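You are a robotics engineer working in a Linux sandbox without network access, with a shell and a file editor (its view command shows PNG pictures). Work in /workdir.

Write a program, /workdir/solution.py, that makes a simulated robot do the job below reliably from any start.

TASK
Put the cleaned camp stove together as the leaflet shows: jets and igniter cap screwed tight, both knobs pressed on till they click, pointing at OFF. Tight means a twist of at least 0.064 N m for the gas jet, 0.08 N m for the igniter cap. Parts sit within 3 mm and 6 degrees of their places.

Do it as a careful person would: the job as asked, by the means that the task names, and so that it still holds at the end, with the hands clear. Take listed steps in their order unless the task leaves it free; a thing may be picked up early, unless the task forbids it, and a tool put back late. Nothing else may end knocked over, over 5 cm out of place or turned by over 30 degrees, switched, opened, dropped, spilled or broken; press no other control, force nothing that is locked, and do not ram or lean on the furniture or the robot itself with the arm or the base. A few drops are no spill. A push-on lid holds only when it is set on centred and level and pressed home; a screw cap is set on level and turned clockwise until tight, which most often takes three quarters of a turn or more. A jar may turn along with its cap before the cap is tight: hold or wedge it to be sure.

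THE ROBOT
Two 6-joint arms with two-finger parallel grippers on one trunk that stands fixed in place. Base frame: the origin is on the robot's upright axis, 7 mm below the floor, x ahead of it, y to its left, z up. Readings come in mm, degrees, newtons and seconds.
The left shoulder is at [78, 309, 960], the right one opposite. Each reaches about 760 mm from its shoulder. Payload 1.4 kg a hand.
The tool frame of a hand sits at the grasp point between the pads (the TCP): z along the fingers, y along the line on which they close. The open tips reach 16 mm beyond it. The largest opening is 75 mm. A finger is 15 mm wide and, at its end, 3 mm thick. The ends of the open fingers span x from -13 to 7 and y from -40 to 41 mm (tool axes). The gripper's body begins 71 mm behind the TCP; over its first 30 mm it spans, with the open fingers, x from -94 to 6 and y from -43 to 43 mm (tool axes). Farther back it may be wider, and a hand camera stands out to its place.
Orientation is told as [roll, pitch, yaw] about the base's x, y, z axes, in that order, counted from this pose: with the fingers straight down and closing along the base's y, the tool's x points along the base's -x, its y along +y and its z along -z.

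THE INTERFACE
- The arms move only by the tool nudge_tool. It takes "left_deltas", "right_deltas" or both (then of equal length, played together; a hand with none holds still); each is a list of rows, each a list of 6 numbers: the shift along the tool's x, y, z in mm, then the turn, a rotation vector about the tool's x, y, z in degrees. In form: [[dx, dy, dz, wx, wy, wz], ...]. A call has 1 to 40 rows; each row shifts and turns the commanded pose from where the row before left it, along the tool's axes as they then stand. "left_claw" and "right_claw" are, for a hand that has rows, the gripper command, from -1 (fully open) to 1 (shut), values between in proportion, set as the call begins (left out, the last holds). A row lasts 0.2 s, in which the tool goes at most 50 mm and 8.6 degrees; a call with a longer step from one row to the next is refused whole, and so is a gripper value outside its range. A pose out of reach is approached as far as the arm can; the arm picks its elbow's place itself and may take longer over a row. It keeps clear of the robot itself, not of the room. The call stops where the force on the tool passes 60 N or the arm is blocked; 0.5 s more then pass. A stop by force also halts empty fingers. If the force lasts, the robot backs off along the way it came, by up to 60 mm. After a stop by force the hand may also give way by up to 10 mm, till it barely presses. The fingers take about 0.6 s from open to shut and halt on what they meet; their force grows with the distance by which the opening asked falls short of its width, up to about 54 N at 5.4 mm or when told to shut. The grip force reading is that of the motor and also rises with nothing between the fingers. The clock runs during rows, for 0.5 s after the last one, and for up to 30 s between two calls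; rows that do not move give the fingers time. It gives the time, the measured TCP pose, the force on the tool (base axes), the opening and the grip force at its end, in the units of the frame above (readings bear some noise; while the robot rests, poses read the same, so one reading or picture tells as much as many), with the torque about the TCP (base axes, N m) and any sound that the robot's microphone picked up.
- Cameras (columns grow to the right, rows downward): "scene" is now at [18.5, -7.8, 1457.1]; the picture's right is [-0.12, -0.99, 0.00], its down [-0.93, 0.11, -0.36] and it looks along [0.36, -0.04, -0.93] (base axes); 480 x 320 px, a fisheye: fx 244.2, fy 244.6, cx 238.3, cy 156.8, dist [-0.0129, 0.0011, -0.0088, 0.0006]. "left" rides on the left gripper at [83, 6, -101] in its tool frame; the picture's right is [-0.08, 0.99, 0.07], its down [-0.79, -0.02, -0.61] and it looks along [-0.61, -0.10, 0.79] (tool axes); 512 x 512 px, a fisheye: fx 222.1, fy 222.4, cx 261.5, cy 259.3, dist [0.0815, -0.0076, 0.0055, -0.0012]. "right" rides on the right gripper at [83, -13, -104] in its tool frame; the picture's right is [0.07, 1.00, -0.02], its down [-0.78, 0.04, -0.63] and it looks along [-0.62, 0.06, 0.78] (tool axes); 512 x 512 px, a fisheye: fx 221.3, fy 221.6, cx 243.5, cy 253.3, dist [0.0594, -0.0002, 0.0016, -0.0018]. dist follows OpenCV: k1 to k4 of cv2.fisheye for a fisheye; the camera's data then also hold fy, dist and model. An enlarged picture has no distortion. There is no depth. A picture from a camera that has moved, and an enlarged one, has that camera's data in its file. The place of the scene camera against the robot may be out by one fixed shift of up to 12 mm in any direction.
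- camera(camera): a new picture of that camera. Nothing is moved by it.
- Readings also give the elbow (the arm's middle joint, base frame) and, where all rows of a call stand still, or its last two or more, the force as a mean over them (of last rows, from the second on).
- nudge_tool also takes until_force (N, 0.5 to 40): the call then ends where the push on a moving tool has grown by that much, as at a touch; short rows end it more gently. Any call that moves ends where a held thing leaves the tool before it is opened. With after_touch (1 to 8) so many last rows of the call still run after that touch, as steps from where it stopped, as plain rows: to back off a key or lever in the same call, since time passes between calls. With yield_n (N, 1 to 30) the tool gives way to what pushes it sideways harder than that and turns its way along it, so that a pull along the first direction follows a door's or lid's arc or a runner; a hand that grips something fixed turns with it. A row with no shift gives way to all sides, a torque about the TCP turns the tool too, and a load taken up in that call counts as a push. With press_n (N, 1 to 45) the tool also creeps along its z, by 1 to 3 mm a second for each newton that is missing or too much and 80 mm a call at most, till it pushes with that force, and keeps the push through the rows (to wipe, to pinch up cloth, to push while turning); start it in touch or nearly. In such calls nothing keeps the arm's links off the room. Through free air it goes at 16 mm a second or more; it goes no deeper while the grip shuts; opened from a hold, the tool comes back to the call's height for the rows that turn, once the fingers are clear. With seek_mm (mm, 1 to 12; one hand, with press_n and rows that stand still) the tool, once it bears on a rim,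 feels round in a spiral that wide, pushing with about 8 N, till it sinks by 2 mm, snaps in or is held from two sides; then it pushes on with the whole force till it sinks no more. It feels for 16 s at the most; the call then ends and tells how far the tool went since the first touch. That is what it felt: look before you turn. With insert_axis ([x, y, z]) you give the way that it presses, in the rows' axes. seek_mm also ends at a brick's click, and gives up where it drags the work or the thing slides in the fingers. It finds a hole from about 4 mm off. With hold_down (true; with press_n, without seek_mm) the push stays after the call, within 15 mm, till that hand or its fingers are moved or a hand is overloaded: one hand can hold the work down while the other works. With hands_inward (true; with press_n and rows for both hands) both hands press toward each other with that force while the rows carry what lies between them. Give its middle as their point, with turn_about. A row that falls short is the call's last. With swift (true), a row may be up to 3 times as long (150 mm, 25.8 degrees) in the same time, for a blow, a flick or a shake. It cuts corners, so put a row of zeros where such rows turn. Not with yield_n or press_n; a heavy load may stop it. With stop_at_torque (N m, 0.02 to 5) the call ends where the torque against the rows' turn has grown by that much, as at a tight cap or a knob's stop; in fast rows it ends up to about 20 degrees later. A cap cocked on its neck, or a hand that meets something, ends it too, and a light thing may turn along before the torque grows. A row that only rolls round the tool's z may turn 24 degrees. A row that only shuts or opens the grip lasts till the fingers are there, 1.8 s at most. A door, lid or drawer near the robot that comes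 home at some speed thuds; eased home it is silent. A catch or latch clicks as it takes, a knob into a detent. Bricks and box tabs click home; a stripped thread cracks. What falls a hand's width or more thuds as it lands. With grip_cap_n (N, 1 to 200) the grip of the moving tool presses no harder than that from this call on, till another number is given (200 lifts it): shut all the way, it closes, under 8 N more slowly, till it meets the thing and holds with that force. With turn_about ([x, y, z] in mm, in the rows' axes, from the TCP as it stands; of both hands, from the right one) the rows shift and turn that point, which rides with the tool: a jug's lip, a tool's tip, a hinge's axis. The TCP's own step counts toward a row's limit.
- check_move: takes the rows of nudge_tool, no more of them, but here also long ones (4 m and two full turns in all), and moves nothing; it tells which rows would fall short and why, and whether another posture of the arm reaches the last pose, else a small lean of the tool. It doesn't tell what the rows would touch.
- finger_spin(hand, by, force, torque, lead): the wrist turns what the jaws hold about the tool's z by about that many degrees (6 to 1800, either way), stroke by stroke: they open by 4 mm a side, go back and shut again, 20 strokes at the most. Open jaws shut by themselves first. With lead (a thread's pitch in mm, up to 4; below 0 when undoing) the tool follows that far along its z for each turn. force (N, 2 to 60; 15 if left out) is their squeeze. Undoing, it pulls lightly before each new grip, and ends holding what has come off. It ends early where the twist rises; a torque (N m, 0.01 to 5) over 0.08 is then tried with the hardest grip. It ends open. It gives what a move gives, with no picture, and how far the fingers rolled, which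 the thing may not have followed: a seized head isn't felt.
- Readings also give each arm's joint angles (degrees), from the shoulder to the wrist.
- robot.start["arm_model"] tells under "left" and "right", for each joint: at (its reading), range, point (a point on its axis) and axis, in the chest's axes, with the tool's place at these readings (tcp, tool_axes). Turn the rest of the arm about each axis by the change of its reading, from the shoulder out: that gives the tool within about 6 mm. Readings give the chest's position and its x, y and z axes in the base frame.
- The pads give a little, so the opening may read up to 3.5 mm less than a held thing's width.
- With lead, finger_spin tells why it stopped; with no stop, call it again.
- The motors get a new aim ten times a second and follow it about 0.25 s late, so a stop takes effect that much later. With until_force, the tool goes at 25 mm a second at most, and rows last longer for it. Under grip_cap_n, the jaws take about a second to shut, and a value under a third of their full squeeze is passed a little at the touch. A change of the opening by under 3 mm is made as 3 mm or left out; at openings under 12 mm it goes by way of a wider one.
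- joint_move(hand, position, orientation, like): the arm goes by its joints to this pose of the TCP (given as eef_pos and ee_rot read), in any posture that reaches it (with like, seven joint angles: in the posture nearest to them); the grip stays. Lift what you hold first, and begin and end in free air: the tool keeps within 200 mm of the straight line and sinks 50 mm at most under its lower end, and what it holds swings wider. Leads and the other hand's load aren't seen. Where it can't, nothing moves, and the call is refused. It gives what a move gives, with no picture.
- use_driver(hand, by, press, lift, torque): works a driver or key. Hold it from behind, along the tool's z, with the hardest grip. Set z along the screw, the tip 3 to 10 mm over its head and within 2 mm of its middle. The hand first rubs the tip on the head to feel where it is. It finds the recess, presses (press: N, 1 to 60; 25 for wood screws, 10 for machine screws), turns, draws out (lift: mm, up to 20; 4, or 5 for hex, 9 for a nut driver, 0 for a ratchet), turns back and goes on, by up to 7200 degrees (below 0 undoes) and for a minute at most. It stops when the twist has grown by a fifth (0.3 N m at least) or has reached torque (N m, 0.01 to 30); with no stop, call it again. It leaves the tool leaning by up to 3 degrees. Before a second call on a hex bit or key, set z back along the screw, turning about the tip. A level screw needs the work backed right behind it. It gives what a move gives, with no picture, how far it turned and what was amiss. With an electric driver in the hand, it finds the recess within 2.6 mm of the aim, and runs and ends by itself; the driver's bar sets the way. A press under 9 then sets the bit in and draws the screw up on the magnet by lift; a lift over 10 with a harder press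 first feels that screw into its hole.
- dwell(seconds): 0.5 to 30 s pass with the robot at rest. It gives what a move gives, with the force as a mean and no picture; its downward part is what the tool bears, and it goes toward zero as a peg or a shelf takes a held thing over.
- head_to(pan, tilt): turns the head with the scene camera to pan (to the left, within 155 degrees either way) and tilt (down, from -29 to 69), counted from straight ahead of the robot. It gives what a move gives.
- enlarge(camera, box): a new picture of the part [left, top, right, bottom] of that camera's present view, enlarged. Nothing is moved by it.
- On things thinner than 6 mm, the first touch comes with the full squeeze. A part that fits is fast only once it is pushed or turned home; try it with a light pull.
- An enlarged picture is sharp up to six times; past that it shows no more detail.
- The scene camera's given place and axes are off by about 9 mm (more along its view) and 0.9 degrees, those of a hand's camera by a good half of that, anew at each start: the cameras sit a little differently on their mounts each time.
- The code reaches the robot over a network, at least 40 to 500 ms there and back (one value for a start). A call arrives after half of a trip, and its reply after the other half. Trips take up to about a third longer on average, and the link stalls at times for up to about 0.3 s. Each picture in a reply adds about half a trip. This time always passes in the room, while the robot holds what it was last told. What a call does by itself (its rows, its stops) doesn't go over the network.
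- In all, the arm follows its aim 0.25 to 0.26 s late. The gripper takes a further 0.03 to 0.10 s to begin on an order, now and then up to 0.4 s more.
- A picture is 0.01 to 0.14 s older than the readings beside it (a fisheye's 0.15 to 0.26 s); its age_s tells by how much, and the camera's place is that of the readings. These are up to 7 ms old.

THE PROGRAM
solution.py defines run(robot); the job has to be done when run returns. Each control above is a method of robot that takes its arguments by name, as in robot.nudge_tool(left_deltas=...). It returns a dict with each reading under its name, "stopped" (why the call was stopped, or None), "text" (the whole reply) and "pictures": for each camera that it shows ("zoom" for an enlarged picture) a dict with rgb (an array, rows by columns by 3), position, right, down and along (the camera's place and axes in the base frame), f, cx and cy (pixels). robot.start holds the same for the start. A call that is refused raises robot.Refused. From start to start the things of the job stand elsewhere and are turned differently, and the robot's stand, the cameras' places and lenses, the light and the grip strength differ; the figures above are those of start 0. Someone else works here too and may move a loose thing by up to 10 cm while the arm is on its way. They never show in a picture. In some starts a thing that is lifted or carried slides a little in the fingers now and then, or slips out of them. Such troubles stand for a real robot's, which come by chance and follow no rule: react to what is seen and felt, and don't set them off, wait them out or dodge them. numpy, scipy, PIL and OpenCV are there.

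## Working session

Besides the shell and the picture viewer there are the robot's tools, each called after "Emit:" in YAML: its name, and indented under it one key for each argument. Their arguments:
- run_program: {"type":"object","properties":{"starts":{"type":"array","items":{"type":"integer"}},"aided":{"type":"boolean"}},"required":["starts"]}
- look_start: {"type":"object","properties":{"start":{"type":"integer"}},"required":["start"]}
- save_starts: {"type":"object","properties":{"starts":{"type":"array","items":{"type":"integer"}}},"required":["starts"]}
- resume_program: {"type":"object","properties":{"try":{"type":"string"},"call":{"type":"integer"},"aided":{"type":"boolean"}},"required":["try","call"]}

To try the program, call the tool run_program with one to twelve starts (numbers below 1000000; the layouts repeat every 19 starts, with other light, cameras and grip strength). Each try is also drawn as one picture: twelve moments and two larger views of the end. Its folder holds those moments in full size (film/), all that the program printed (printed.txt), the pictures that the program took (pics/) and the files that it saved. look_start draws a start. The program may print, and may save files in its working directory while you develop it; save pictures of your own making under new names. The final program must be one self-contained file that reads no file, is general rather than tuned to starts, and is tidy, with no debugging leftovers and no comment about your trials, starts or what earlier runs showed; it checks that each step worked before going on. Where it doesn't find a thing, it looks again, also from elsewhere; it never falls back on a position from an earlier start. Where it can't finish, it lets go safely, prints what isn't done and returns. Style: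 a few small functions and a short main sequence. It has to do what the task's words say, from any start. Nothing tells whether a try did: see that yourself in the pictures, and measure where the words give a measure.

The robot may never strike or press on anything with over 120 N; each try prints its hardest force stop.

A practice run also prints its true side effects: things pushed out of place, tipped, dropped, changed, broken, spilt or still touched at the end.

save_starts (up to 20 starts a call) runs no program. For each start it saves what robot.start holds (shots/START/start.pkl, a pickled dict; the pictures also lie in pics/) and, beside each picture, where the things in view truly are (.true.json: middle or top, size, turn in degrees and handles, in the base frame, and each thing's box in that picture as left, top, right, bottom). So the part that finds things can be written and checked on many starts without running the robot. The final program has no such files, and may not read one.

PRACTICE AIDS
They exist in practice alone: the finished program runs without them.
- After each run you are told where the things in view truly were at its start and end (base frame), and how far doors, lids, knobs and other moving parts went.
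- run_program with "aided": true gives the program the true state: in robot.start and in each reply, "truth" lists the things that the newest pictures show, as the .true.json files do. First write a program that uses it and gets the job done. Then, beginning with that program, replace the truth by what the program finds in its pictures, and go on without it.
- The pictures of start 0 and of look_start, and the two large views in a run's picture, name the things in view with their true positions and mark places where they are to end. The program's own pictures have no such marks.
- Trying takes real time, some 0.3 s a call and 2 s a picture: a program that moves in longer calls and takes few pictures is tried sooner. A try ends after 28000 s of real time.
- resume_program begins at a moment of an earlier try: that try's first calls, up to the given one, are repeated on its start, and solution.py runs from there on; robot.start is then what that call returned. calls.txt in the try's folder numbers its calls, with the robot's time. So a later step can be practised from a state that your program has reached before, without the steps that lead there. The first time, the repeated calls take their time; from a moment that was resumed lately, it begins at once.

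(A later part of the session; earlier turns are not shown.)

```bash
cd /workdir; for r in 026_start2 026_start10; do dev/L $r | grep 'spot.*head'; dev/L $r | grep again | awk '{for(i=4;i<=NF;i++) if ($i ~ /^0\./) {printf "%s ",$i; break}}'; echo;  dev/L $r | grep -v -E 'spot|again' | cut -c1-170; done
```

```text
[12 t6] spot large burner head 0.6 [-2.1  6.8 -0.3 11.5  0. ]
[18 t19] spot large burner head 0.75 [285.9  48.   45.  112.4   0. ]
[24 t25] spot large burner head 0.99 [ 4.7  7.8 -5.   1.6  0. ]
[30 t30] spot large burner head 0.67 [ -3.7  -2.5  -5.  110.1   0. ]

[8 t6] stove [np.float64(0.21), np.float64(0.66)]
    survey(b); place=at(b.stove)
    ~~~~~~^^^
  File "solution.py", line 907, in survey
    part.pose = find_part(bench, part, tray_views)
                ~~~~~~~~~^^^^^^^^^^^^^^^^^^^^^^^^^
  File "solution.py", line 890, in find_part
    raise Trouble(f"the {part.name} is not in sight")
<run_path>.Trouble: the large burner head is not in sight
[11 t4] spot large burner head 0.63 [ 1.4 -5.4 -0.3  8.1  0. ]
[17 t14] spot large burner head 0.71 [ 243.5 -200.6   -5.   161.4    0. ]
[23 t17] spot large burner head 0.75 [ 237.5 -203.2   -5.   159.7    0. ]
[29 t20] spot large burner head 0.77 [ 238.9   -3.4   -5.  -164.1    0. ]

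[7 t4] stove [np.float64(0.67), np.float64(0.28)]
    survey(b); place=at(b.stove)
    ~~~~~~^^^
  File "solution.py", line 907, in survey
    part.pose = find_part(bench, part, tray_views)
                ~~~~~~~~~^^^^^^^^^^^^^^^^^^^^^^^^^
  File "solution.py", line 890, in find_part
    raise Trouble(f"the {part.name} is not in sight")
<run_path>.Trouble: the large burner head is not in sight
```

```bash
cd /workdir && ls runs/025_start2/pics | head -20 | tr '\n' ' '; for r in 015_start11 015_start2 015_start7 016_start3 023_start7 024_start26; do echo; echo $r $(ls runs/$r/pics | grep png | head -12 | tr '\n' ' '); done; ls runs/025_start2; cat runs/025_start2/pics/012_zoom.json
```

```text
000_left.json 000_left.png 000_right.json 000_right.png 000_scene.json 000_scene.png 007_scene.json 007_scene.png 008_zoom.json 008_zoom.png 009_zoom.json 009_zoom.png 010_zoom.json 010_zoom.png 011_zoom.json 011_zoom.png 012_zoom.json 012_zoom.png 013_zoom.json 013_zoom.png 
015_start11 000_left.png 000_right.png 000_scene.png 004_scene.png 005_zoom.png 006_zoom.png 009_left.png 010_zoom.png 012_left.png 013_zoom.png 016_left.png 019_left.png

015_start2 000_left.png 000_right.png 000_scene.png 004_scene.png 005_zoom.png 006_zoom.png 009_left.png 010_zoom.png 012_left.png 013_zoom.png 016_left.png 019_left.png

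015_start7 000_left.png 000_right.png 000_scene.png 004_scene.png 005_zoom.png 006_zoom.png 008_left.png 009_zoom.png 012_left.png 013_zoom.png 015_left.png 018_left.png

016_start3 000_left.png 000_right.png 000_scene.png 006_scene.png 007_zoom.png 008_zoom.png 009_zoom.png 010_zoom.png 011_zoom.png 012_zoom.png 015_left.png 017_left.png

023_start7 000_left.png 000_right.png 000_scene.png 007_scene.png 008_zoom.png 009_zoom.png 010_zoom.png 011_zoom.png 012_zoom.png 013_zoom.png 016_left.png 018_left.png

024_start26 000_left.png 000_right.png 000_scene.png 007_scene.png 008_zoom.png 009_zoom.png 010_zoom.png 011_zoom.png 012_zoom.png 013_zoom.png 016_left.png 018_left.png
calls.txt
dbg
film
film.png
log.txt
pics
printed.txt
solution.py
start.pkl
{"position": [44.3, 0.1, 1479.9], "right": [0.0015, -1.0, 0.0], "down": [-0.7889, -0.0012, -0.6146], "along": [0.6146, 0.0009, -0.7889], "f": 873.7, "cx": 478.8, "cy": 278.5, "age_s": 0.196}
```

```bash
cd /workdir && ls src dev && wc -l src/*.py && cat src/a_geometry.py src/b_shapes.py src/c_vision.py
```

```text
dev:
L
M
__pycache__
ba.py
build.py
lib0.py
mont.py
parts0.py
sol.py
stoveviews.pkl
sub.py
t_cal.py
t_cal2.py
t_cal3.py
t_col.py
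t_fing.py
t_hunt.py
t_id.py
t_k.py
t_lay.py
t_ortho.py
t_parts.py
t_plan.py
t_scene.py
t_sm.py
tools.py
vis0.py
x_a.py
x_b.py
x_c.py
x_dev.py
x_id.py
x_scene.py

src:
a_geometry.py
b_shapes.py
c_vision.py
d_arm.py
e_survey.py
f_handle.py
g_job.py
   95 src/a_geometry.py
  255 src/b_shapes.py
  160 src/c_vision.py
  253 src/d_arm.py
  202 src/e_survey.py
  331 src/f_handle.py
  125 src/g_job.py
 1421 total
"""Put the camp stove together in the order of its leaflet.

The scene camera finds the stove and the parts. Each hand camera then fits
known outlines to its pictures, first to calibrate the soft arm against the
stove, then to guide each part into its place. Lengths are in mm, angles in
degrees, and a pose is a 4 x 4 matrix in the base frame.
"""
from contextlib import suppress
from dataclasses import dataclass
from functools import cached_property, lru_cache
from itertools import accumulate, product

import cv2
import numpy as np
from scipy.optimize import least_squares
from scipy.spatial import ConvexHull, KDTree
from scipy.spatial.transform import Rotation

RANDOM = np.random.default_rng(0)
norm = np.linalg.norm


class Trouble(Exception):
    """A step did not work."""


# ---------------------------------------------------------------- geometry

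UP = np.array([0.0, 0.0, 1.0])
FINGERS_DOWN = np.diag([-1.0, 1.0, -1.0, 1.0])


def unit(v):
    return v / np.maximum(norm(v, axis=-1, keepdims=True), 1e-12)


def wrap(angle, period=360):
    return (angle + period / 2) % period - period / 2


def shift(x=0, y=0, z=0):
    pose = np.eye(4)
    pose[:3, 3] = x, y, z
    return pose


def twist(six):
    """The pose, or poses, for a shift followed by a rotation vector."""
    six = np.array(six, float)
    pose = np.zeros(six.shape[:-1] + (4, 4))
    pose[..., :3, :3] = Rotation.from_rotvec(six[..., 3:], degrees=True).as_matrix()
    pose[..., :3, 3] = six[..., :3]
    pose[..., 3, 3] = 1
    return pose


def untwist(pose):
    return np.r_[pose[:3, 3], Rotation.from_matrix(pose[:3, :3]).as_rotvec(degrees=True)]


def spin(yaw):
    return twist([0, 0, 0, 0, 0, yaw])


def inv(pose):
    return np.linalg.inv(pose)


def apply(pose, points):
    return np.asarray(points) @ pose[:3, :3].T + pose[:3, 3]


def at(pose):
    return pose[..., :3, 3]


def about(point, motion):
    """The motion carried out about a point instead of the origin."""
    return shift(*point) @ motion @ shift(*-point)


def bearing(v):
    return np.degrees(np.arctan2(v[1], v[0]))


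def yaw_of(pose):
    return bearing(pose[:, 0])


def tilt_of(pose):
    return np.degrees(np.arccos(np.clip(pose[..., 2, 2], -1, 1)))


def levelled(pose):
    return shift(*at(pose)) @ spin(yaw_of(pose))
# ------------------------------------------------------------------ shapes

# Weights on log RGB that give more on a thing than beside it.
BLACK, WHITE = (-0.7, -0.7, -0.7), (0.7, 0.7, 0.7)
BRASS, STEEL = (2.0, 2.0, -4.0), (-7.0, -2.0, 7.0)
RED, GREEN = (2.5, -2.5, 0.0), (-4.0, 5.0, -1.0)


class Shape:
    """A rigid thing as a camera sees it: edges to look for, solids that hide them.

    An edge sample is a point, a direction and a radius. With a radius the edge
    is round, and its outline lies that far beside the point.
    """

    def __init__(self, tint, pitch=2.0):
        self.tint, self.pitch = np.float32(tint), pitch
        self.edges = np.zeros((0, 7))
        self.solids = []

    def _add(self, points, direction, radius=0):
        for side in {radius, -radius}:
            rows = np.c_[points, np.broadcast_to(direction, points.shape), np.full(len(points), side)]
            self.edges = np.r_[self.edges, rows]

    def _spaced(self, length, least):
        count = max(least, int(length / self.pitch))
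        return (np.arange(count) + 0.5) / count

    def line(self, a, b, radius=0):
        step = np.subtract(b, a)
        self._add(a + np.outer(self._spaced(norm(step), 2), step), unit(step), radius)

    def loop(self, corners, radius=0):
        for a, b in zip(corners, np.roll(corners, -1, axis=0)):
            self.line(a, b, radius)

    def solid(self, corners, section=None):
        planes = np.unique(ConvexHull(corners).equations.round(5), axis=0)
        self.solids.append((planes, section))

    def prism(self, low, high):
        """A convex body between two loops of corners."""
        self.loop(low)
        self.loop(high)
        for a, b in zip(low, high):
            self.line(a, b)
        self.solid(np.r_[low, high])
        return self

    def block(self, low, high, radius=0, yaw=0):
        """A box between two corners, with edges rounded by the radius."""
        (x0, y0, z0), (x1, y1, z1) = np.add(low, radius), np.subtract(high, radius)
        low, high = (apply(spin(yaw), [(x0, y0, z), (x1, y0, z), (x1, y1, z), (x0, y1, z)]) for z in (z0, z1))
        self.loop(low, radius)
        self.loop(high, radius)
        for a, b in zip(low, high):
            self.line(a, b, radius)
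        ball = radius * unit(np.array(list(product((-1, 0, 1), repeat=3))))
        self.solid((np.r_[low, high][:, None] + ball).reshape(-1, 3))
        return self

    def turned(self, profile, x=0, y=0):
        """An upright body of revolution with a section of (radius, height) corners."""
        for r, z in profile:
            if r:
                a = 2 * np.pi * self._spaced(2 * np.pi * r, 10)
                self._add(np.c_[x + r * np.cos(a), y + r * np.sin(a), z + 0 * a], np.c_[-np.sin(a), np.cos(a), 0 * a])
        for (r0, z0), (r1, z1) in zip(profile, profile[1:]):
            if r0 == r1 and z1 > z0:
                self.line((x, y, z0), (x, y, z1), r0)
        (_, z0), (r, z1) = np.min(profile, axis=0), np.max(profile, axis=0)
        section = np.zeros((int(20 * (z1 - z0)) + 2, int(30 * r)), np.uint8)
        cv2.fillPoly(section, [np.int32(np.round(20 * np.subtract(profile, (0, z0))))], 1)
        section = cv2.erode(section, np.ones((5, 5))) > 0
        self.solid(list(product((x - r, x + r), (y - r, y + r), (z0, z1))), (section, (x, y, z0)))
        return self

    def hides(self, points, eye, behind=0.0):
        """Which lines of sight meet a solid, from so far behind their point on."""
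        length, way = norm(eye - points, axis=1), unit(eye - points)
        hidden = np.zeros(len(points), bool)
        for planes, section in self.solids:
            rate = way @ planes[:, :3].T + 1e-9
            cross = -(points @ planes[:, :3].T + planes[:, 3] + 0.1) / rate
            enter = np.maximum(np.where(rate < 0, cross, -np.inf).max(axis=1), -behind)
            leave = np.minimum(np.where(rate > 0, cross, np.inf).min(axis=1), length)
            met = np.flatnonzero(enter < leave)
            if section:
                table, foot = section
                steps = np.linspace(enter[met], leave[met], 24)
                x, y, z = (20 * (points[met] - foot + steps[..., None] * way[met])).T
                met = met[table[z.astype(int), np.hypot(x, y).astype(int)].any(axis=1)]
            hidden[met] = True
        return hidden

    def outline(self, eye):
        """Points and directions of the edges that can be seen from the eye."""
        points, ways, radii = self.edges[:, :3], self.edges[:, 3:6], self.edges[:, 6]
        points = points + radii[:, None] * unit(np.cross(ways, points - eye))
        seen = ~self.hides(points, eye, 2.0 * (radii != 0))
        return points[seen], ways[seen]

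    @cached_property
    def skin(self):
        """Points on the surface, to keep clear of."""
        points, ways, radii = self.edges[:, :3], self.edges[:, 3:6], self.edges[:, 6:]
        return np.unique(np.concatenate([points + radii * np.cross(ways, axis) for axis in np.eye(3)]), axis=0)

    @cached_property
    def bounds(self):
        return self.skin.min(axis=0), self.skin.max(axis=0)

    def overlaps(self, points):
        """Whether the box round the points meets the box round the shape."""
        return (self.bounds[0] < points.max(axis=0)).all() and (points.min(axis=0) < self.bounds[1]).all()

    def distance(self, points):
        """How far the nearest of the points stays outside the solids."""
        return min((points @ planes[:, :3].T + planes[:, 3]).max(axis=1).min() for planes, _ in self.solids)


# The stove's frame lies on its steel plate between the burners: x to the large burner, y to the back.
BURNER_X, PANEL_Y, PEG = 82.0, -106.0, 54.2
TABLE_Z, TRAY_Z = -50.0, -45.3
BURNERS = {  # x, radius of the parts, of the well's bore and of the head's bore, offset of the electrode
    "small": (-BURNER_X, 23.5, 17.5, 12.6, 22.5),
    "large": (BURNER_X, 29.0, 21.5, 16.6, 26.3),
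}


def pin(radius, height, chamfer):
    return [(0, 0), (radius, 0), (radius, height - chamfer), (radius - chamfer, height), (0, height)]


def stove_shape():
    stove = Shape(GREEN, 4.0).block((-165, -134.8, -44.5), (165, 72.2, -0.4), 4.0)
    stove.loop([(-158, -72.9, 0), (158, -72.9, 0), (158, 69.2, 0), (-158, 69.2, 0)])
    stove.pitch = 2.5
    for x, _, well, _, electrode in BURNERS.values():
        stove.turned([(well + 3.85, 0), (well + 3.85, 8.1), (well + 1.5, 8.1), (well, 6.6), (well, 0)], x)
        stove.turned([(0, 0), (5.9, 0), (5.9, 4.2), (2.9, 4.2), (2.9, 10.1), (2, 11), (0, 11)], x)
        stove.turned(pin(2.5, 26, 1.7), x + electrode, electrode)
        stove.turned(pin(3, 11.7, 1), x, PANEL_Y)
        for dx, dy in product((-PEG, PEG), repeat=2):
            stove.turned(pin(4, 9.1, 2.5), x + dx, dy)
    return stove.turned(pin(9, 8.9, 1), 0, PANEL_Y)


def head_shape(radius, well, bore, electrode):
    spigot = well - 0.5
    head = Shape(STEEL).turned(
        [(bore, 0), (spigot, 0), (spigot, 8), (radius, 8), (radius, 21), (bore + 1.5, 21), (bore, 19.5)])
    return head.turned([(3.8, 12.5), (9, 12.5), (9, 18), (3.8, 18)], electrode, electrode)


def ring_shape(radius, bore):
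    spigot = bore - 0.5
    return Shape(BRASS).turned([(8.2, 0), (spigot, 0), (spigot, 6.3), (radius, 6.3), (radius, 16),
                                (13.2, 16), (13.2, 20.5), (11.7, 22), (8.2, 22)])


def cap_shape(radius):
    return Shape(BLACK).turned([(0, 0), (radius, 0), (radius, 12), (0, 15.5)])


def support_shape():
    support = Shape(BLACK, 3.0)
    for yaw in range(0, 360, 90):
        support.block((59.3, -65, 0), (65, 65, 8), yaw=yaw)
        support.block((56.5, -2.5, 8), (65, 2.5, 41), yaw=yaw)
        support.block((33.6, -2.5, 40), (65, 2.5, 54), yaw=yaw)
    return support


def tray_walls_shape():
    walls = Shape(BRASS, 4.0)
    for yaw, (x, y) in zip(range(0, 360, 90), 2 * [(175, 125), (125, 175)]):
        walls.block((x - 3, -y, 0), (x, y, 14.5), yaw=yaw)
    return walls


ARROW = np.array([(-4, 2, 27), (4, 2, 27), (0, 15, 27)])


def knob_shape():
    knob = Shape(BLACK, 1.5).turned(pin(17, 13, 2)).block((-6, -16, 9), (6, 16, 27), 2.3)
    knob.pitch = 0.7
    knob.loop(ARROW)
    return knob


@lru_cache(None)
def finger_shape(opening):
    """Both fingers in the tool's frame."""
    fingers = Shape(BLACK, 1.5)
    for side in (-1, 1):
        loops = []
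        for z, thickness in ((16, 2.6), (-12, 7.1), (-66, 28.6)):
            front, back, y = 7 + 0.023 * (16 - z), -6.9 - 0.7 * (16 - z), opening / 2 + 0.25
            loops.append([(front, side * y, z), (front, side * (y + thickness), z),
                          (back, side * (y + thickness), z), (back, side * y, z)])
        fingers.prism(*loops[:2]).prism(*loops[1:])
    fingers.solid(list(product((-94, 14), (-62, 62), (-130, -66))))
    return fingers


STOVE = stove_shape()
PANEL = Shape(GREEN, 5.0).block((-164, -134, -1), (164, -73, 0))
TRAY = Shape(BRASS, 6.0).block((-175, -125, 13), (175, 125, 14))
TRAY_WALLS = tray_walls_shape()


KINDS = {  # in the leaflet's order; see Part for the columns
    "gas jet": (16, 6, 7, 2.4, 0),
    "burner head": (21, 6, 14, -0.5, 360),
    "flame ring": (22, 9, 7, -0.5, 0),
    "burner cap": (15.5, 4, 6, -0.5, 0),
    "pan support": (54, 28, 10, -0.5, 90),
    "igniter cap": (20, 6, 9, 5.4, 0),
    "gas knob": (27, 4, 12, 1.9, 360),
}


class Part:
    def __init__(self, kind, side, shape, radius, home):
        self.kind, self.name, self.shape, self.radius = kind, f"{side} {kind}".strip(), shape, radius
        self.home = home  # its place in the stove's frame
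        (self.height,
         grip_height,  # of the fingertips over its underside
         self.entry,  # how far over its home it first meets the stove
         self.rest,  # how far over its home it rests before it is fastened
         self.period,  # the turn after which it looks the same; 0 for a round part
         ) = KINDS[kind]
        by_prong = kind == "pan support"
        self.grip_point = np.array([-49 if by_prong else 0, 0, grip_height])
        self.grip_width = 5 if by_prong else 2 * radius
        self.weight = 3.8 if by_prong else 0
        self.screwed = kind in ("gas jet", "igniter cap")
        self.pose, self.arm, self.done = None, None, False


def leaflet():
    """The parts, in the order in which they go on."""
    parts = [Part("igniter cap", "", Shape(RED, 1.5).turned(pin(12.75, 20, 2)), 12.75, shift(0, PANEL_Y))]
    for side, (x, radius, well, bore, electrode) in BURNERS.items():
        parts += [
            Part("gas jet", side, Shape(BRASS, 1.0).turned(pin(6.85, 16, 2)), 6.85, shift(x, 0, 4.2)),
            Part("burner head", side, head_shape(radius, well, bore, electrode), radius, shift(x)),
            Part("flame ring", side, ring_shape(radius, bore), radius, shift(x, 0, 14.7)),
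            Part("burner cap", side, cap_shape(radius), radius, shift(x, 0, 30.7)),
            Part("pan support", side, support_shape(), 65, shift(x)),
            Part("gas knob", side, knob_shape(), 17, shift(x, PANEL_Y)),
        ]
    return sorted(parts, key=lambda part: list(KINDS).index(part.kind))
# ------------------------------------------------------------------ vision

class View:
    """A picture with its lens, its camera's pose and the things that block its sight."""

    def __init__(self, picture, pose, blockers=()):
        self.pose, self.blockers = pose, list(blockers)
        self.focal = np.float32([picture["f"], picture.get("fy", picture["f"])])
        self.centre = np.float32([picture["cx"], picture["cy"]])
        self.fisheye = picture.get("model") == "fisheye"
        self.warp = np.float32([*picture["dist"][::-1], 1]) if self.fisheye else None
        self.rgb = cv2.GaussianBlur(np.float32(picture["rgb"]), (0, 0), 0.6 if self.fisheye else 0.9)

    def lens(self, local):
        """The pixels of points in the camera's frame."""
        if not self.fisheye:
            return local[..., :2] / np.maximum(local[..., 2:], 1) * self.focal + self.centre
        off_axis = np.hypot(local[..., :1], local[..., 1:2]) + 1e-6
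        angle = np.arctan2(off_axis, local[..., 2:])
        angle = np.where(angle < 1.08, angle * np.polyval(self.warp, angle ** 2), 9)
        return local[..., :2] / off_axis * angle * self.focal + self.centre

    def project(self, points):
        return self.lens(apply(inv(self.pose), points))

    def covers(self, pixels):
        rows, columns = self.rgb.shape[:2]
        u, v = pixels[..., 0], pixels[..., 1]
        return (u > 3) & (v > 3) & (u < columns - 4) & (v < rows - 4)

    def blocked(self, points):
        hidden = np.zeros(len(points), bool)
        for shape, pose in self.blockers:
            ends = apply(inv(pose), np.r_[points, [at(self.pose)]])
            if shape.overlaps(ends):
                hidden |= shape.hides(ends[:-1], ends[-1])
        return hidden


def camera_pose(picture):
    pose = shift(*picture["position"])
    pose[:3, :3] = Rotation.from_matrix(np.c_[picture["right"], picture["down"], picture["along"]]).as_matrix()
    return pose


def lookup(image, pixels):
    return cv2.remap(image, np.float32(pixels), None, cv2.INTER_LINEAR, borderMode=cv2.BORDER_REPLICATE)


def contrast(view, shape, poses, margin):
    """For each pose, how well the picture shows the shape's tint inside its outline and not outside (-1 to 1)."""
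    eye = apply(inv(poses[len(poses) // 2]), at(view.pose))
    points, ways = shape.outline(eye)
    aside = margin * unit(np.cross(ways, points - eye))
    inward = shape.hides(points + aside, eye, np.inf).astype(int) - shape.hides(points - aside, eye, np.inf)
    rim = np.flatnonzero(inward)
    rim = rim[::1 + len(rim) // 120]
    points, aside = points[rim], aside[rim] * inward[rim, None]
    free = ~view.blocked(apply(poses[len(poses) // 2], points))
    probes = np.float32(np.r_[(points + aside)[free], (points - aside)[free]])
    if free.sum() < 6:
        return np.zeros(len(poses))
    tint = np.log(view.rgb + 12) @ shape.tint
    scores = []
    for batch in np.array_split(np.float32(inv(view.pose) @ poses), 1 + len(poses) // 2000):
        pixels = view.lens(probes @ batch[:, :3, :3].transpose(0, 2, 1) + batch[:, None, :3, 3])
        inside, outside = np.split(np.where(view.covers(pixels), lookup(tint, pixels), np.nan), 2, axis=1)
        scores.append(np.nan_to_num(np.tanh(inside - outside)).mean(axis=1))
    return np.concatenate(scores)


def sweep(view, shape, pose, reach, step, yaws=(0,), margin=None, count=1):
    """The likeliest poses of a shape within reach of a pose, on the level, as (score, pose)."""
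    line = np.arange(-(reach // step), reach // step + 1) * step
    moves = np.array([(x, y, 0) for x in line for y in line])
    found = []
    for yaw in yaws:
        poses = np.tile(about(at(pose), spin(yaw)) @ pose, (len(moves), 1, 1))
        poses[:, :3, 3] += moves
        scores = contrast(view, shape, poses, margin or step)
        for _ in range(count):
            best = scores.argmax()
            found.append((scores[best], poses[best].copy()))
            scores[norm(moves - moves[best], axis=1) < 20] = -1
    kept = []
    for score, pose in sorted(found, key=lambda item: -item[0]):
        if all(norm(at(pose) - at(other)) >= 20 for _, other in kept):
            kept.append((score, pose))
    return kept[:count]


class Trace:
    """The picture's edges near a shape's outline, found along the outline's normals."""

    def __init__(self, view, shape, pose, blur):
        points, ways = shape.outline(apply(inv(pose), at(view.pose)))
        world, ways = apply(pose, points), ways @ pose[:3, :3].T
        aside = 0.6 * unit(np.cross(ways, world - at(view.pose)))
        seen = view.covers(view.project(world))
        seen[seen] = ~(view.blocked((world + aside)[seen]) | view.blocked((world - aside)[seen]))
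        self.view, self.points, world = view, points[seen], world[seen]
        if not seen.any():
            return
        self.pixels = view.project(world)
        self.normals = unit(view.project(world + 0.05 * ways[seen]) - self.pixels)[:, ::-1] * (1, -1)
        per_mm = view.focal[0] / np.median(norm(world - at(view.pose), axis=1))
        self.blur = max(blur * per_mm, 0.7 if view.fisheye else 1.0)
        self.offsets, self.strengths = self._peaks(int(3 * self.blur) + 3)

    def _peaks(self, reach):
        steps = np.arange(-reach, reach + 1)
        line = self.pixels[:, None] + steps[:, None] * self.normals[:, None]
        along = 1.2 * self.normals[:, None, ::-1] * (1, -1)
        colour = sum(lookup(self.view.rgb, line + k * along) for k in (-1, 0, 1)) / 3
        slope = norm(colour[:, 2:] - colour[:, :-2], axis=2)
        a, b, c = slope[:, :-2], slope[:, 1:-1], slope[:, 2:]
        strength = np.maximum((b > a) * (b >= c) * b / (colour[:, 2:-2].mean(axis=2) + 20) - 0.06, 0)
        offsets = steps[2:-2] + np.clip((a - c) / np.minimum(2 * (a - 2 * b + c), -1e-6), -0.5, 0.5)
        return offsets, strength / (strength + 0.3)

    def match(self, pose, pivot):
        """Each point's way to its edge in blur widths, the trust in it, and its rate with the pose."""
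        world = apply(pose, self.points)
        pixels = self.view.project(world)
        gaps = (self.offsets - ((pixels - self.pixels) * self.normals).sum(axis=1, keepdims=True)) / self.blur
        shares = self.strengths * np.exp(-gaps ** 2 / 2)
        total = shares.sum(axis=1) + 1e-9
        rate = np.stack([((self.view.project(world + 0.01 * axis) - pixels) * self.normals).sum(axis=1)
                         for axis in np.eye(3)], axis=1) / (0.01 * self.blur)
        rate[norm(rate, axis=1) > 1e3] = 0
        return (shares * gaps).sum(axis=1) / total, total / (total + 0.15), \
            np.c_[rate, np.radians(np.cross(world - pivot, rate))]


def fit(views, shape, pose, spread, blurs, pivot=None, start=None):
    """Settle a shape on the pictures' edges. Gives its pose and the share of its outline that was found.

    The pose is expected within the spread (shift, then turn about the pivot); blurs are the search widths in mm.
    """
    pivot = at(pose) if pivot is None else pivot
    stiffness = np.diag(4 / np.square(spread, dtype=float))
    change = np.zeros(6) if start is None else untwist(about(-pivot, start @ inv(pose)))
    for blur in blurs:
        traces = [Trace(view, shape, about(pivot, twist(change)) @ pose, blur) for view in views]
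        traces = [trace for trace in traces if len(trace.points)]
        if not traces:
            return pose, 0.0
        for _ in range(5):
            matches = [trace.match(about(pivot, twist(change)) @ pose, pivot + change[:3]) for trace in traces]
            gap, trust, rate = map(np.concatenate, zip(*matches))
            weighted = rate.T * trust
            change += 1.3 * np.linalg.solve(weighted @ rate + stiffness, weighted @ gap - stiffness @ change)
    return about(pivot, twist(change)) @ pose, trust.sum() / (len(trust) + 5)


def hunt(views, shape, pose, spread, blurs, pivot=None, tries=12):
    """The best of several fits that begin at random places within the spread."""
    pivot = at(pose) if pivot is None else pivot
    starts = [None] + [about(pivot, twist(0.8 * RANDOM.normal(size=6) * spread)) @ pose for _ in range(tries - 1)]
    return max((fit(views, shape, pose, spread, blurs, pivot, start) for start in starts), key=lambda item: item[1])
```

```bash
cd /workdir && cat src/d_arm.py
```

```text
# --------------------------------------------------------------------- arm

JOINTS = [0, 1, 3, 4, 5, 6]
STRAIGHT_ELBOW = 14.0
FRICTION_LAG = np.array([0.25, 0.7, 0.15, 0.25, 0.3, 0.25])
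STIFFNESS = np.array([80, 80, 80, 40, 10, 10])  # N m per radian
CAMERA_RADIUS = 26
FULL_SQUEEZE = 200


class Camera:
    """Takes pictures; a subclass tells where the camera truly is and what blocks its sight."""

    def __init__(self, robot, name):
        self.robot, self.name = robot, name
        self.picture = robot.start["pictures"][name]

    def wide_view(self):
        self.picture = self.robot.camera(camera=self.name)["pictures"][self.name]
        return self.view(self.picture)

    def close_view(self, point, radius):
        """An enlarged picture of what lies within the radius of a point."""
        wide = View(self.picture, self.eye())
        rows, columns = wide.rgb.shape[:2]
        half = np.clip(wide.focal[0] * radius / norm(point - at(wide.pose)), 36, 150)
        u, v = np.clip(wide.project(point), half, (columns - half, rows - half))
        box = [int(edge) for edge in (u - half, v - half, u + half, v + half)]
        return self.view(self.robot.enlarge(camera=self.name, box=box)["pictures"]["zoom"])


class Head(Camera):
    """The scene camera."""

    def __init__(self, robot):
        super().__init__(robot, "scene")
        self.correction = np.eye(4)

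    def eye(self):
        return self.correction @ camera_pose(self.picture)

    def view(self, picture):
        return View(picture, self.correction @ camera_pose(picture))

    def face(self, pan, tilt):
        self.robot.head_to(pan=pan, tilt=tilt)
        return self.wide_view()


class Arm(Camera):
    """An arm with its hand camera. Joint angles are true ones: the readings plus the offsets."""

    def __init__(self, robot, name):
        super().__init__(robot, name)
        self.reply = robot.start
        model = robot.start["arm_model"][name]
        chest = shift(*robot.start["chest position"])
        self.zero = np.array(model["at"])[JOINTS]
        self.low, self.high = np.array(model["range"])[JOINTS].T
        self.low[2] = STRAIGHT_ELBOW + 4
        self.pivots = apply(chest, model["point"])[JOINTS]
        self.axes = unit(np.array(model["axis"])[JOINTS])
        self.screws = np.zeros((6, 4, 4))
        self.screws[:, :3, :3] = np.cross(np.eye(3), self.axes[:, None])
        self.screws[:, :3, 3] = np.cross(self.pivots, self.axes)
        self.rest = chest @ shift(*model["tcp"])
        self.rest[:3, :3] = Rotation.from_matrix(np.transpose(model["tool_axes"])).as_matrix()
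        self.base = np.eye(4)
        self.offsets = self.lead = self.sag = np.zeros(6)
        self.weight = 0
        self.read = self.sent = self.zero
        self.told_mount = self.seen_mount = self.mount = inv(self.told_pose()) @ camera_pose(self.picture)

    def reading(self, name):
        return np.array(self.reply[f"{self.name}_{name}"])

    def told_pose(self):
        return tool_pose(np.r_[self.reading("eef_pos"), self.reading("ee_rot")])

    def chain(self, angles):
        """The tool's pose and its rates of shift and turn with each joint, per radian. Takes stacks too."""
        turns = np.radians(angles - self.zero)[..., None, None]
        links = np.eye(4) + np.sin(turns) * self.screws + (1 - np.cos(turns)) * (self.screws @ self.screws)
        frames = np.stack(list(accumulate(np.moveaxis(links, -3, 0), np.matmul)), axis=-3)
        pose, frames = self.base @ frames[..., -1, :, :] @ self.rest, (self.base @ frames)[..., :3, :]
        axes = np.einsum("...jab,jb->...ja", frames[..., :3], self.axes)
        pivots = np.einsum("...jab,jb->...ja", frames[..., :3], self.pivots) + frames[..., 3]
        return pose, np.concatenate([np.cross(axes, at(pose)[..., None, :] - pivots), axes], -1).swapaxes(-1, -2)

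    def forward(self, angles):
        return self.chain(angles)[0]

    def solve(self, goal, angles=(0, 40, 80, 50, 90, 0), margin=1.0):
        """The joint angles that come nearest to a pose, and by how much they miss it. Takes stacks too."""
        angles = np.zeros(goal.shape[:-2] + (6,)) + angles
        for _ in range(25):
            pose, rates = self.chain(angles)
            rates[..., 3:, :] *= 200
            turn = Rotation.from_matrix((goal @ inv(pose))[..., :3, :3]).as_rotvec()
            miss, back = np.concatenate([at(goal) - at(pose), 200 * turn], -1), rates.swapaxes(-1, -2)
            step = np.degrees(np.linalg.solve(back @ rates + 30 * np.eye(6), back @ miss[..., None])[..., 0])
            step *= 20 / np.abs(step).max(axis=-1, keepdims=True, initial=20)
            before = angles
            angles = np.clip(angles + step, self.low + self.offsets + margin, self.high + self.offsets - margin)
            if np.abs(angles - before).max() < 0.003:
                break
        return angles, norm(miss, axis=-1)

    def note(self, told):
        self.read = self.solve(self.base @ told, self.reading("joint angles")[JOINTS], margin=-20)[0]

    @property
    def angles(self):
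        return self.read + self.offsets

    @property
    def aim(self):
        return self.sent + self.offsets - self.lead - self.sag

    @property
    def pose(self):
        return self.forward(self.angles)

    @property
    def opening(self):
        return float(self.reading("opening"))

    def eye(self):
        return self.pose @ self.mount

    def view(self, picture):
        self.note(camera_pose(picture) @ inv(self.told_mount))
        return View(picture, self.eye(), [(finger_shape(round(self.opening, 1)), self.pose)])

    def follow(self, path, rest=0, opening=None, squeeze=FULL_SQUEEZE, swift=False):
        """Go through joint angles, one row each, and rest for some rows."""
        rows, options = [], {"swift": swift}
        for angles in path:
            self.lead = np.clip(self.lead + 5 * (angles - self.aim), -FRICTION_LAG, FRICTION_LAG)
            self.sag = self.pushing(angles, self.weight * UP) - angles
            before, self.sent = self.sent, angles - self.offsets + self.lead + self.sag
            rows += self._rows(before, self.sent, 3 if swift else 1)
        rows += [[0.0] * 6] * rest
        if opening is not None:
            options.update({f"{self.name}_claw": float(np.clip(1 - opening / 37.5, -1, 1)), "grip_cap_n": squeeze})
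        for first in range(0, len(rows), 40):
            self.reply = self.robot.nudge_tool(**{f"{self.name}_deltas": rows[first:first + 40]}, **options)
            self.note(self.told_pose())
            if self.reply["stopped"] or "short" in self.reply["text"]:
                reason = self.reply["stopped"] or "a pose was out of reach"
                self.halt()
                raise Trouble(reason)

    def _rows(self, start, end, speed):
        row = untwist(inv(self.forward(start)) @ self.forward(end))
        if norm(row[:3]) < 49 * speed and norm(row[3:]) < 8.5 * speed:
            return [row.tolist()]
        return self._rows(start, (start + end) / 2, speed) + self._rows((start + end) / 2, end, speed)

    def halt(self):
        """Command the arm to where it is, so that its command is known again."""
        self.sent, self.lead, self.sag = self.read, np.zeros(6), np.zeros(6)
        with suppress(self.robot.Refused):
            self.reply = self.robot.joint_move(hand=self.name, position=self.reading("eef_pos").tolist(),
                                               orientation=self.reading("ee_rot").tolist(),
                                               like=self.reading("joint angles").tolist())
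        self.note(self.told_pose())

    def route(self, goals, step=40.0, turn=8.0, angles=None):
        """Joint angles along straight lines through poses, a step of so many mm or degrees apart."""
        angles = self.aim if angles is None else angles
        path, stops = [], [tool_numbers(pose) for pose in (self.forward(angles), *goals)]
        for start, end in zip(stops, stops[1:]):
            count = int(max(norm((end - start)[:3]) / step, norm((end - start)[3:]) / turn)) + 1
            for numbers in np.linspace(start, end, count + 1)[1:]:
                angles = self.solve(tool_pose(numbers), angles)[0]
                path.append(angles)

    def move(self, *goals, step=40.0, **options):
        self.follow(self.route(goals, step), **options)

    def glide(self, angles, rows, **options):
        self.follow(np.linspace(self.aim, angles, rows + 1)[1:], **options)

    def pushing(self, angles, force):
        """The aim that makes the tool push with a force where it is held up at these angles."""
        return angles + np.degrees(force @ self.chain(angles)[1][..., :3, :] / 1000 / STIFFNESS)

    def weigh(self):
        """Raise the tool, and learn from its sagging what it bears."""
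        for _ in range(2):
            self.move(shift(0, 0, 20) @ self.forward(self.aim), step=10, rest=2)
            aimed = at(self.forward(self.aim))[2]
            self.weight += (aimed - at(self.pose)[2]) / (at(self.forward(self.pushing(self.aim, UP)))[2] - aimed)
            log("weight", self.weight, at(self.forward(self.aim)) - at(self.pose))

    def shove(self, way, down):
        """Move the tool along a way against friction, bearing down with so many newtons."""
        start, force = self.pose, 8
        for _ in range(25):
            gone = (at(self.pose) - at(start)) @ unit(way)
            if gone > norm(way) - 4 or force > 40:
                break
            ahead = shift(*min(gone + 15, norm(way)) * unit(way)) @ start
            self.glide(self.pushing(self.solve(ahead, self.angles)[0], force * unit(way) - down * UP), 5, rest=1)
            log("shove", round(force, 1), at(self.pose) - at(start), ft(self))
            force += 0.3 * (at(ahead) - at(self.pose)) @ unit(way)
        self.glide(self.angles, 4)

    def release(self, opening, rise):
        """Relax, open the fingers and draw them up."""
        self.weight = 0
        self.glide(self.angles, 2)
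        self.follow([*[self.aim] * 4, *self.route([shift(0, 0, rise) @ self.pose], step=8)], rest=1, opening=opening)

    def holds(self, part):
        return abs(self.opening - part.grip_width) < 3.5

    def clearance(self, pose, opening, points):
        """How near the fingers or the camera would come to any of the points."""
        local = (points - at(pose)) @ pose[:3, :3]
        beside = np.r_[local[(local[:, 2] < 36) & (np.abs(local[:, :2] + (30, 0)) < 85).all(axis=1)], [(0, 0, 50)]]
        return min(norm(local - at(self.mount), axis=1).min() - CAMERA_RADIUS,
                   finger_shape(round(opening)).distance(beside))

    def park(self):
        """Lift the hand and take it aside, out of the scene camera's sight of the bench."""
        aside = hand_pose(self.pivots[0] * (0, 1.6, 0) + (270, 0, 960), 0, 0)
        if norm(at(aside) - at(self.pose)) > 40:
            self.move(shift(0, 0, max(0, at(aside)[2] - 40 - at(self.pose)[2])) @ self.pose, aside)

    def heading(self, point):
        return bearing(point - self.pivots[0])

    def span(self, point):
        return norm((point - self.pivots[0])[..., :2], axis=-1)


def tool_pose(numbers):
    """The pose for x, y, z, roll, pitch and yaw as the robot tells them."""
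    return twist([*numbers[:3], *Rotation.from_euler("xyz", numbers[3:], True).as_rotvec(True)]) @ FINGERS_DOWN


def tool_numbers(pose):
    return np.r_[at(pose), Rotation.from_matrix((pose @ FINGERS_DOWN)[:3, :3]).as_euler("xyz", True)]


def hand_pose(point, yaw, lean):
    """The tool's pose with the lowest edge of its fingertips at a point, leaning away from its camera."""
    turn = spin(yaw) @ twist([0, 0, 0, 0, -lean, 0]) @ FINGERS_DOWN
    middle, lowest = apply(turn, (0.3 + lean / 11, 0, 16)), apply(turn, (7, 0, 16))
    return shift(*(point - np.r_[middle[:2], lowest[2]])) @ turn
```

```bash
cd /workdir && cat src/e_survey.py
```

```text
# ------------------------------------------------------------------ survey

BENCH = np.array([560.0, 0.0, 800.0])
GLANCES = [(0, 52), (20, 45), (-20, 60)]
PLAINEST_FIRST = ["igniter cap", "pan support", "flame ring", "burner cap", "gas knob", "burner head", "gas jet"]
LOOKS = [  # bearing beside the stove, distance short of it, height over it, yaw towards it, added lean
    (0, 110, 150, 0, 0), (14, 70, 120, -45, 0), (6, 40, 70, -25, 15), (0, 20, 50, 0, 10),
    (-6, 40, 70, 25, 15), (-14, 70, 120, 45, 0), (0, 190, 60, 0, 0),
]


class Bench:
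    """The robot's cameras and arms, and what it knows of the stove, the trays and the parts."""

    def __init__(self, robot):
        self.head, self.arms = Head(robot), [Arm(robot, "left"), Arm(robot, "right")]
        self.stove, self.trays, self.parts = None, [], leaflet()

    def placed(self, but=None):
        """The shapes and poses of the parts."""
        return [(part.shape, self.stove @ part.home if part.done else part.pose)
                for part in self.parts if part is not but and part.pose is not None]

    def things(self, but=None):
        return [(STOVE, self.stove), *((TRAY_WALLS, tray) for tray in self.trays), *self.placed(but)]

    def obstacles(self, but=None):
        return np.concatenate([apply(pose, shape.skin) for shape, pose in self.things(but)])

    def floor(self, points):
        """The height of the stove's top, of a tray's bottom or of the table, whichever is under each point."""
        over = [(np.abs(apply(inv(pose), points)[..., :2]) < half).all(axis=-1) for pose, half in
                [(self.stove @ shift(0, -31), (167, 106)), *((tray, (177, 127)) for tray in self.trays)]]
        return at(self.stove)[2] + np.select(over, (0, TRAY_Z, TRAY_Z), TABLE_Z)

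    def nearer_arm(self, point):
        return min(self.arms, key=lambda arm: arm.span(point))

    def clear(self, but=None):
        for arm in self.arms:
            if arm is not but:
                arm.park()


def find_stove(bench):
    """The stove's pose by the scene camera, from its green control panel."""
    middle = shift(0, -PANEL_Y)
    for pan, tilt in GLANCES:
        bench.head.face(pan, tilt)
        overview = bench.head.close_view(BENCH, 420)
        for _, panel in sweep(overview, PANEL, shift(*BENCH) @ middle, 330, 12, range(0, 180, 6), count=3):
            _, panel = sweep(overview, PANEL, panel, 16, 3, range(-6, 7))[0]
            view, fits = bench.head.close_view(apply(panel, (0, PANEL_Y, 0)), 250), []
            for pose in (panel, panel @ inv(middle) @ spin(180) @ middle):
                view.blockers = [(part.shape, pose @ part.home) for part in bench.parts if part.done]
                fits.append(hunt([view], STOVE, pose, (15, 15, 15, 1, 1, 2), (12, 8, 5, 3, 2, 1), tries=4))
            stove, score = max(fits, key=lambda item: item[1])
            log("stove", [round(s, 2) for _, s in fits])
            if score > 0.52:
                return stove
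    raise Trouble("the stove is not in sight")


def find_tray(head, stove, side):
    tray = shift(BENCH[0], apply(stove, (0, -20, 0))[1] + 310 * side, at(stove)[2] + TABLE_Z)
    view = head.close_view(at(tray), 280)
    _, tray = sweep(view, TRAY, tray, 90, 10, range(-12, 13, 4))[0]
    _, tray = sweep(view, TRAY, tray, 12, 2, np.arange(-4, 4.1, 0.5), margin=3)[0]
    return levelled(fit([view], TRAY, tray, (5, 5, 0.1, 0.1, 0.1, 2), (3, 2))[0])


def turned_to_arrow(view, knob):
    """The knob's pose with its arrow where the picture is brightest."""
    poses = [knob @ spin(yaw) for yaw in range(0, 360, 5)]
    shaft = np.linspace(ARROW[:2].mean(axis=0), ARROW[2], 8)[1:-2]
    return poses[lookup(view.rgb, [view.project(apply(pose, shaft)) for pose in poses]).sum(axis=(1, 2)).argmax()]


def spot(bench, view, part, around, reach):
    """Where within reach of a pose, on its level and clear of the other parts, the part stands: (score, pose)."""
    coarse = range(0, 90, 5) if part.period == 90 else (0,)
    fine = {0: (0,), 90: range(-3, 4), 360: range(0, 360, 10)}[part.period]
    taken = np.concatenate([np.zeros((1, 3))] + [apply(pose, shape.skin) for shape, pose in bench.placed(but=part)])
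    found = [(0, around)]
    for _, pose in sweep(view, part.shape, around, reach, 4, coarse, margin=2.5, count=8):
        if norm((taken - at(pose))[:, :2], axis=1).min() > max(0.7 * part.radius, 10) and len(found) < 4:
            tinted, pose = sweep(view, part.shape, pose, 4, 1, fine, margin=2)[0]
            if part.kind == "gas knob":
                pose = turned_to_arrow(view, pose)
            pose, outlined = fit([view], part.shape, pose, (3, 3, 0.1, 0.1, 0.1, 5), (2, 1.2, 0.8))
            found.append((tinted + outlined, levelled(pose)))
    return max(found, key=lambda item: item[0])


def find_part(bench, part, tray_views):
    """Look for a part where it was, then on the trays, then on the stove and the table from several sides."""
    def places():
        yield [(view, tray @ shift(0, 0, TRAY_Z - TABLE_Z), 172) for view, tray in zip(tray_views, bench.trays)]
        for pan, tilt in GLANCES:
            bench.head.face(pan, tilt)
            floors = [bench.stove, bench.stove @ shift(0, 0, TABLE_Z), *bench.trays]
            yield [(bench.head.close_view(at(floor), 280), floor, 230) for floor in floors]

    if part.pose is not None:
        last, home = levelled(part.pose), at(bench.stove @ part.home)
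        last[2, 3] = home[2] if norm(at(last) - home) < 20 else bench.floor(at(last))
        view = bench.head.close_view(at(last), 150)
        view.blockers = bench.things(but=part)
        pose, score = hunt([view], part.shape, last, (3, 3, 0.1, 0.1, 0.1, 5), (3, 2, 1.2, 0.8), tries=5)
        log("again", part.name, round(score, 2), error(part, pose))
        if score > 0.55:
            return levelled(pose)
    for group in places():
        score, pose = max((spot(bench, view, part, floor, reach) for view, floor, reach in group),
                          key=lambda item: item[0])
        log("spot", part.name, round(score, 2), error(part, pose))
        if score > 1.0:
            return pose
    raise Trouble(f"the {part.name} is not in sight")


def survey(bench):
    """Find the stove, the trays and the loose parts by the scene camera."""
    bench.clear()
    stove = find_stove(bench)
    if bench.stove is None:
        upright = twist([0, 0, 0, *np.degrees(np.cross(stove[:3, 2], UP))])
        bench.head.correction = about(at(bench.head.eye()), upright)
        stove = bench.head.correction @ stove
        stove = anchor(bench, stove)
    bench.stove = levelled(stove)
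    bench.trays = [find_tray(bench.head, stove, side) for side in (1, -1)]
    tray_views = [bench.head.close_view(at(tray), 240) for tray in bench.trays]
    for part in sorted(bench.parts, key=lambda part: (PLAINEST_FIRST.index(part.kind), -part.radius)):
        if not part.done:
            part.pose = find_part(bench, part, tray_views)


def sort_twins(bench):
    """Of two equal parts, give each the place that is handier for the arm on its side."""
    def stretch(parts, poses):
        return max(bench.nearer_arm(at(pose)).span(at(bench.stove @ part.home)) for part, pose in zip(parts, poses))

    for kind in ("gas jet", "pan support", "gas knob"):
        a, b = (part for part in bench.parts if part.kind == kind)
        a.pose, b.pose = min([(a.pose, b.pose), (b.pose, a.pose)], key=lambda poses: stretch((a, b), poses))


# ------------------------------------------------------------- calibration

def adjust(arm, sightings, stove):
    """Set the joint offsets, camera tilt and base pose that best explain how the arm saw the stove."""
    def misfit(x):
        arm.offsets, arm.mount = x[:6], twist([0, 0, 0, *x[6:9]]) @ arm.seen_mount
        arm.base = about(arm.pivots[0], twist(x[9:]))
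        gaps = [untwist(inv(arm.forward(read + arm.offsets) @ arm.mount) @ stove @ inv(seen))
                for read, seen in sightings]
        return np.r_[np.ravel(gaps / np.repeat((0.8, 0.15), 3)), x / np.repeat((3, 3, 0.4, 14, 0.4), 3)]

    misfit(least_squares(misfit, np.zeros(15), loss="soft_l1", f_scale=2).x)


def lookout(arm, middle, aside, short, height, yaw, more_lean):
    """A pose within reach from which the hand camera has the stove's middle in front of the fingers."""
    heading = arm.heading(middle) + aside
    for span in np.arange(arm.span(middle) - short, 200, -15):
        point = apply(shift(*arm.pivots[0, :2]) @ spin(heading), (span, 0, middle[2] + height))
        lean = bearing((height + 110, norm((middle - point)[:2]) + 100)) - 33 + more_lean
        pose = hand_pose(point, heading + yaw, min(lean, 40))
        if arm.solve(pose, margin=20)[1] < 1:
            break
    return pose


def mount_by_fingers(views, told_mount, opening):
    """The camera's pose on the tool, from where the fingers are in its pictures."""
    fingers, line = finger_shape(opening), np.arange(-15, 15.1, 1.5)
    for view in views:
        view.pose, view.blockers = told_mount, []
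    poses = np.array([shift(*move) for move in product(line, repeat=3)])
    start = poses[sum(contrast(view, fingers, poses, 1.5) for view in views).argmax()]
    pose, _ = fit(views, fingers, np.eye(4), (4, 4, 4, 0.1, 0.1, 0.1), (2, 1, 0.5, 0.2), at(told_mount), start)
    return inv(pose) @ told_mount


def calibrate(arm, stove):
    """Learn the arm's errors from views of the stove, and its camera's place from its fingers."""
    sightings, views = [], []
    for look in LOOKS:
        arm.move(lookout(arm, apply(stove, (0, -30, 0)), *look), opening=75, rest=1)
        views.append(arm.wide_view())
        eye = views[-1].pose
        seen, score = hunt(views[-1:], STOVE, stove, (14, 14, 14, 3, 3, 3), (12, 8, 5, 3, 2, 1, 0.5), at(eye),
                           tries=4 if len(sightings) > 1 else 16)
        if score > 0.53:
            sightings.append((arm.read, inv(eye) @ seen))
            adjust(arm, sightings, stove)
    if len(sightings) < 4:
        raise Trouble(f"the {arm.name} hand's camera does not make out the stove")
    arm.seen_mount = mount_by_fingers(views, arm.told_mount, arm.opening)
    adjust(arm, sightings, stove)
    arm.park()
```

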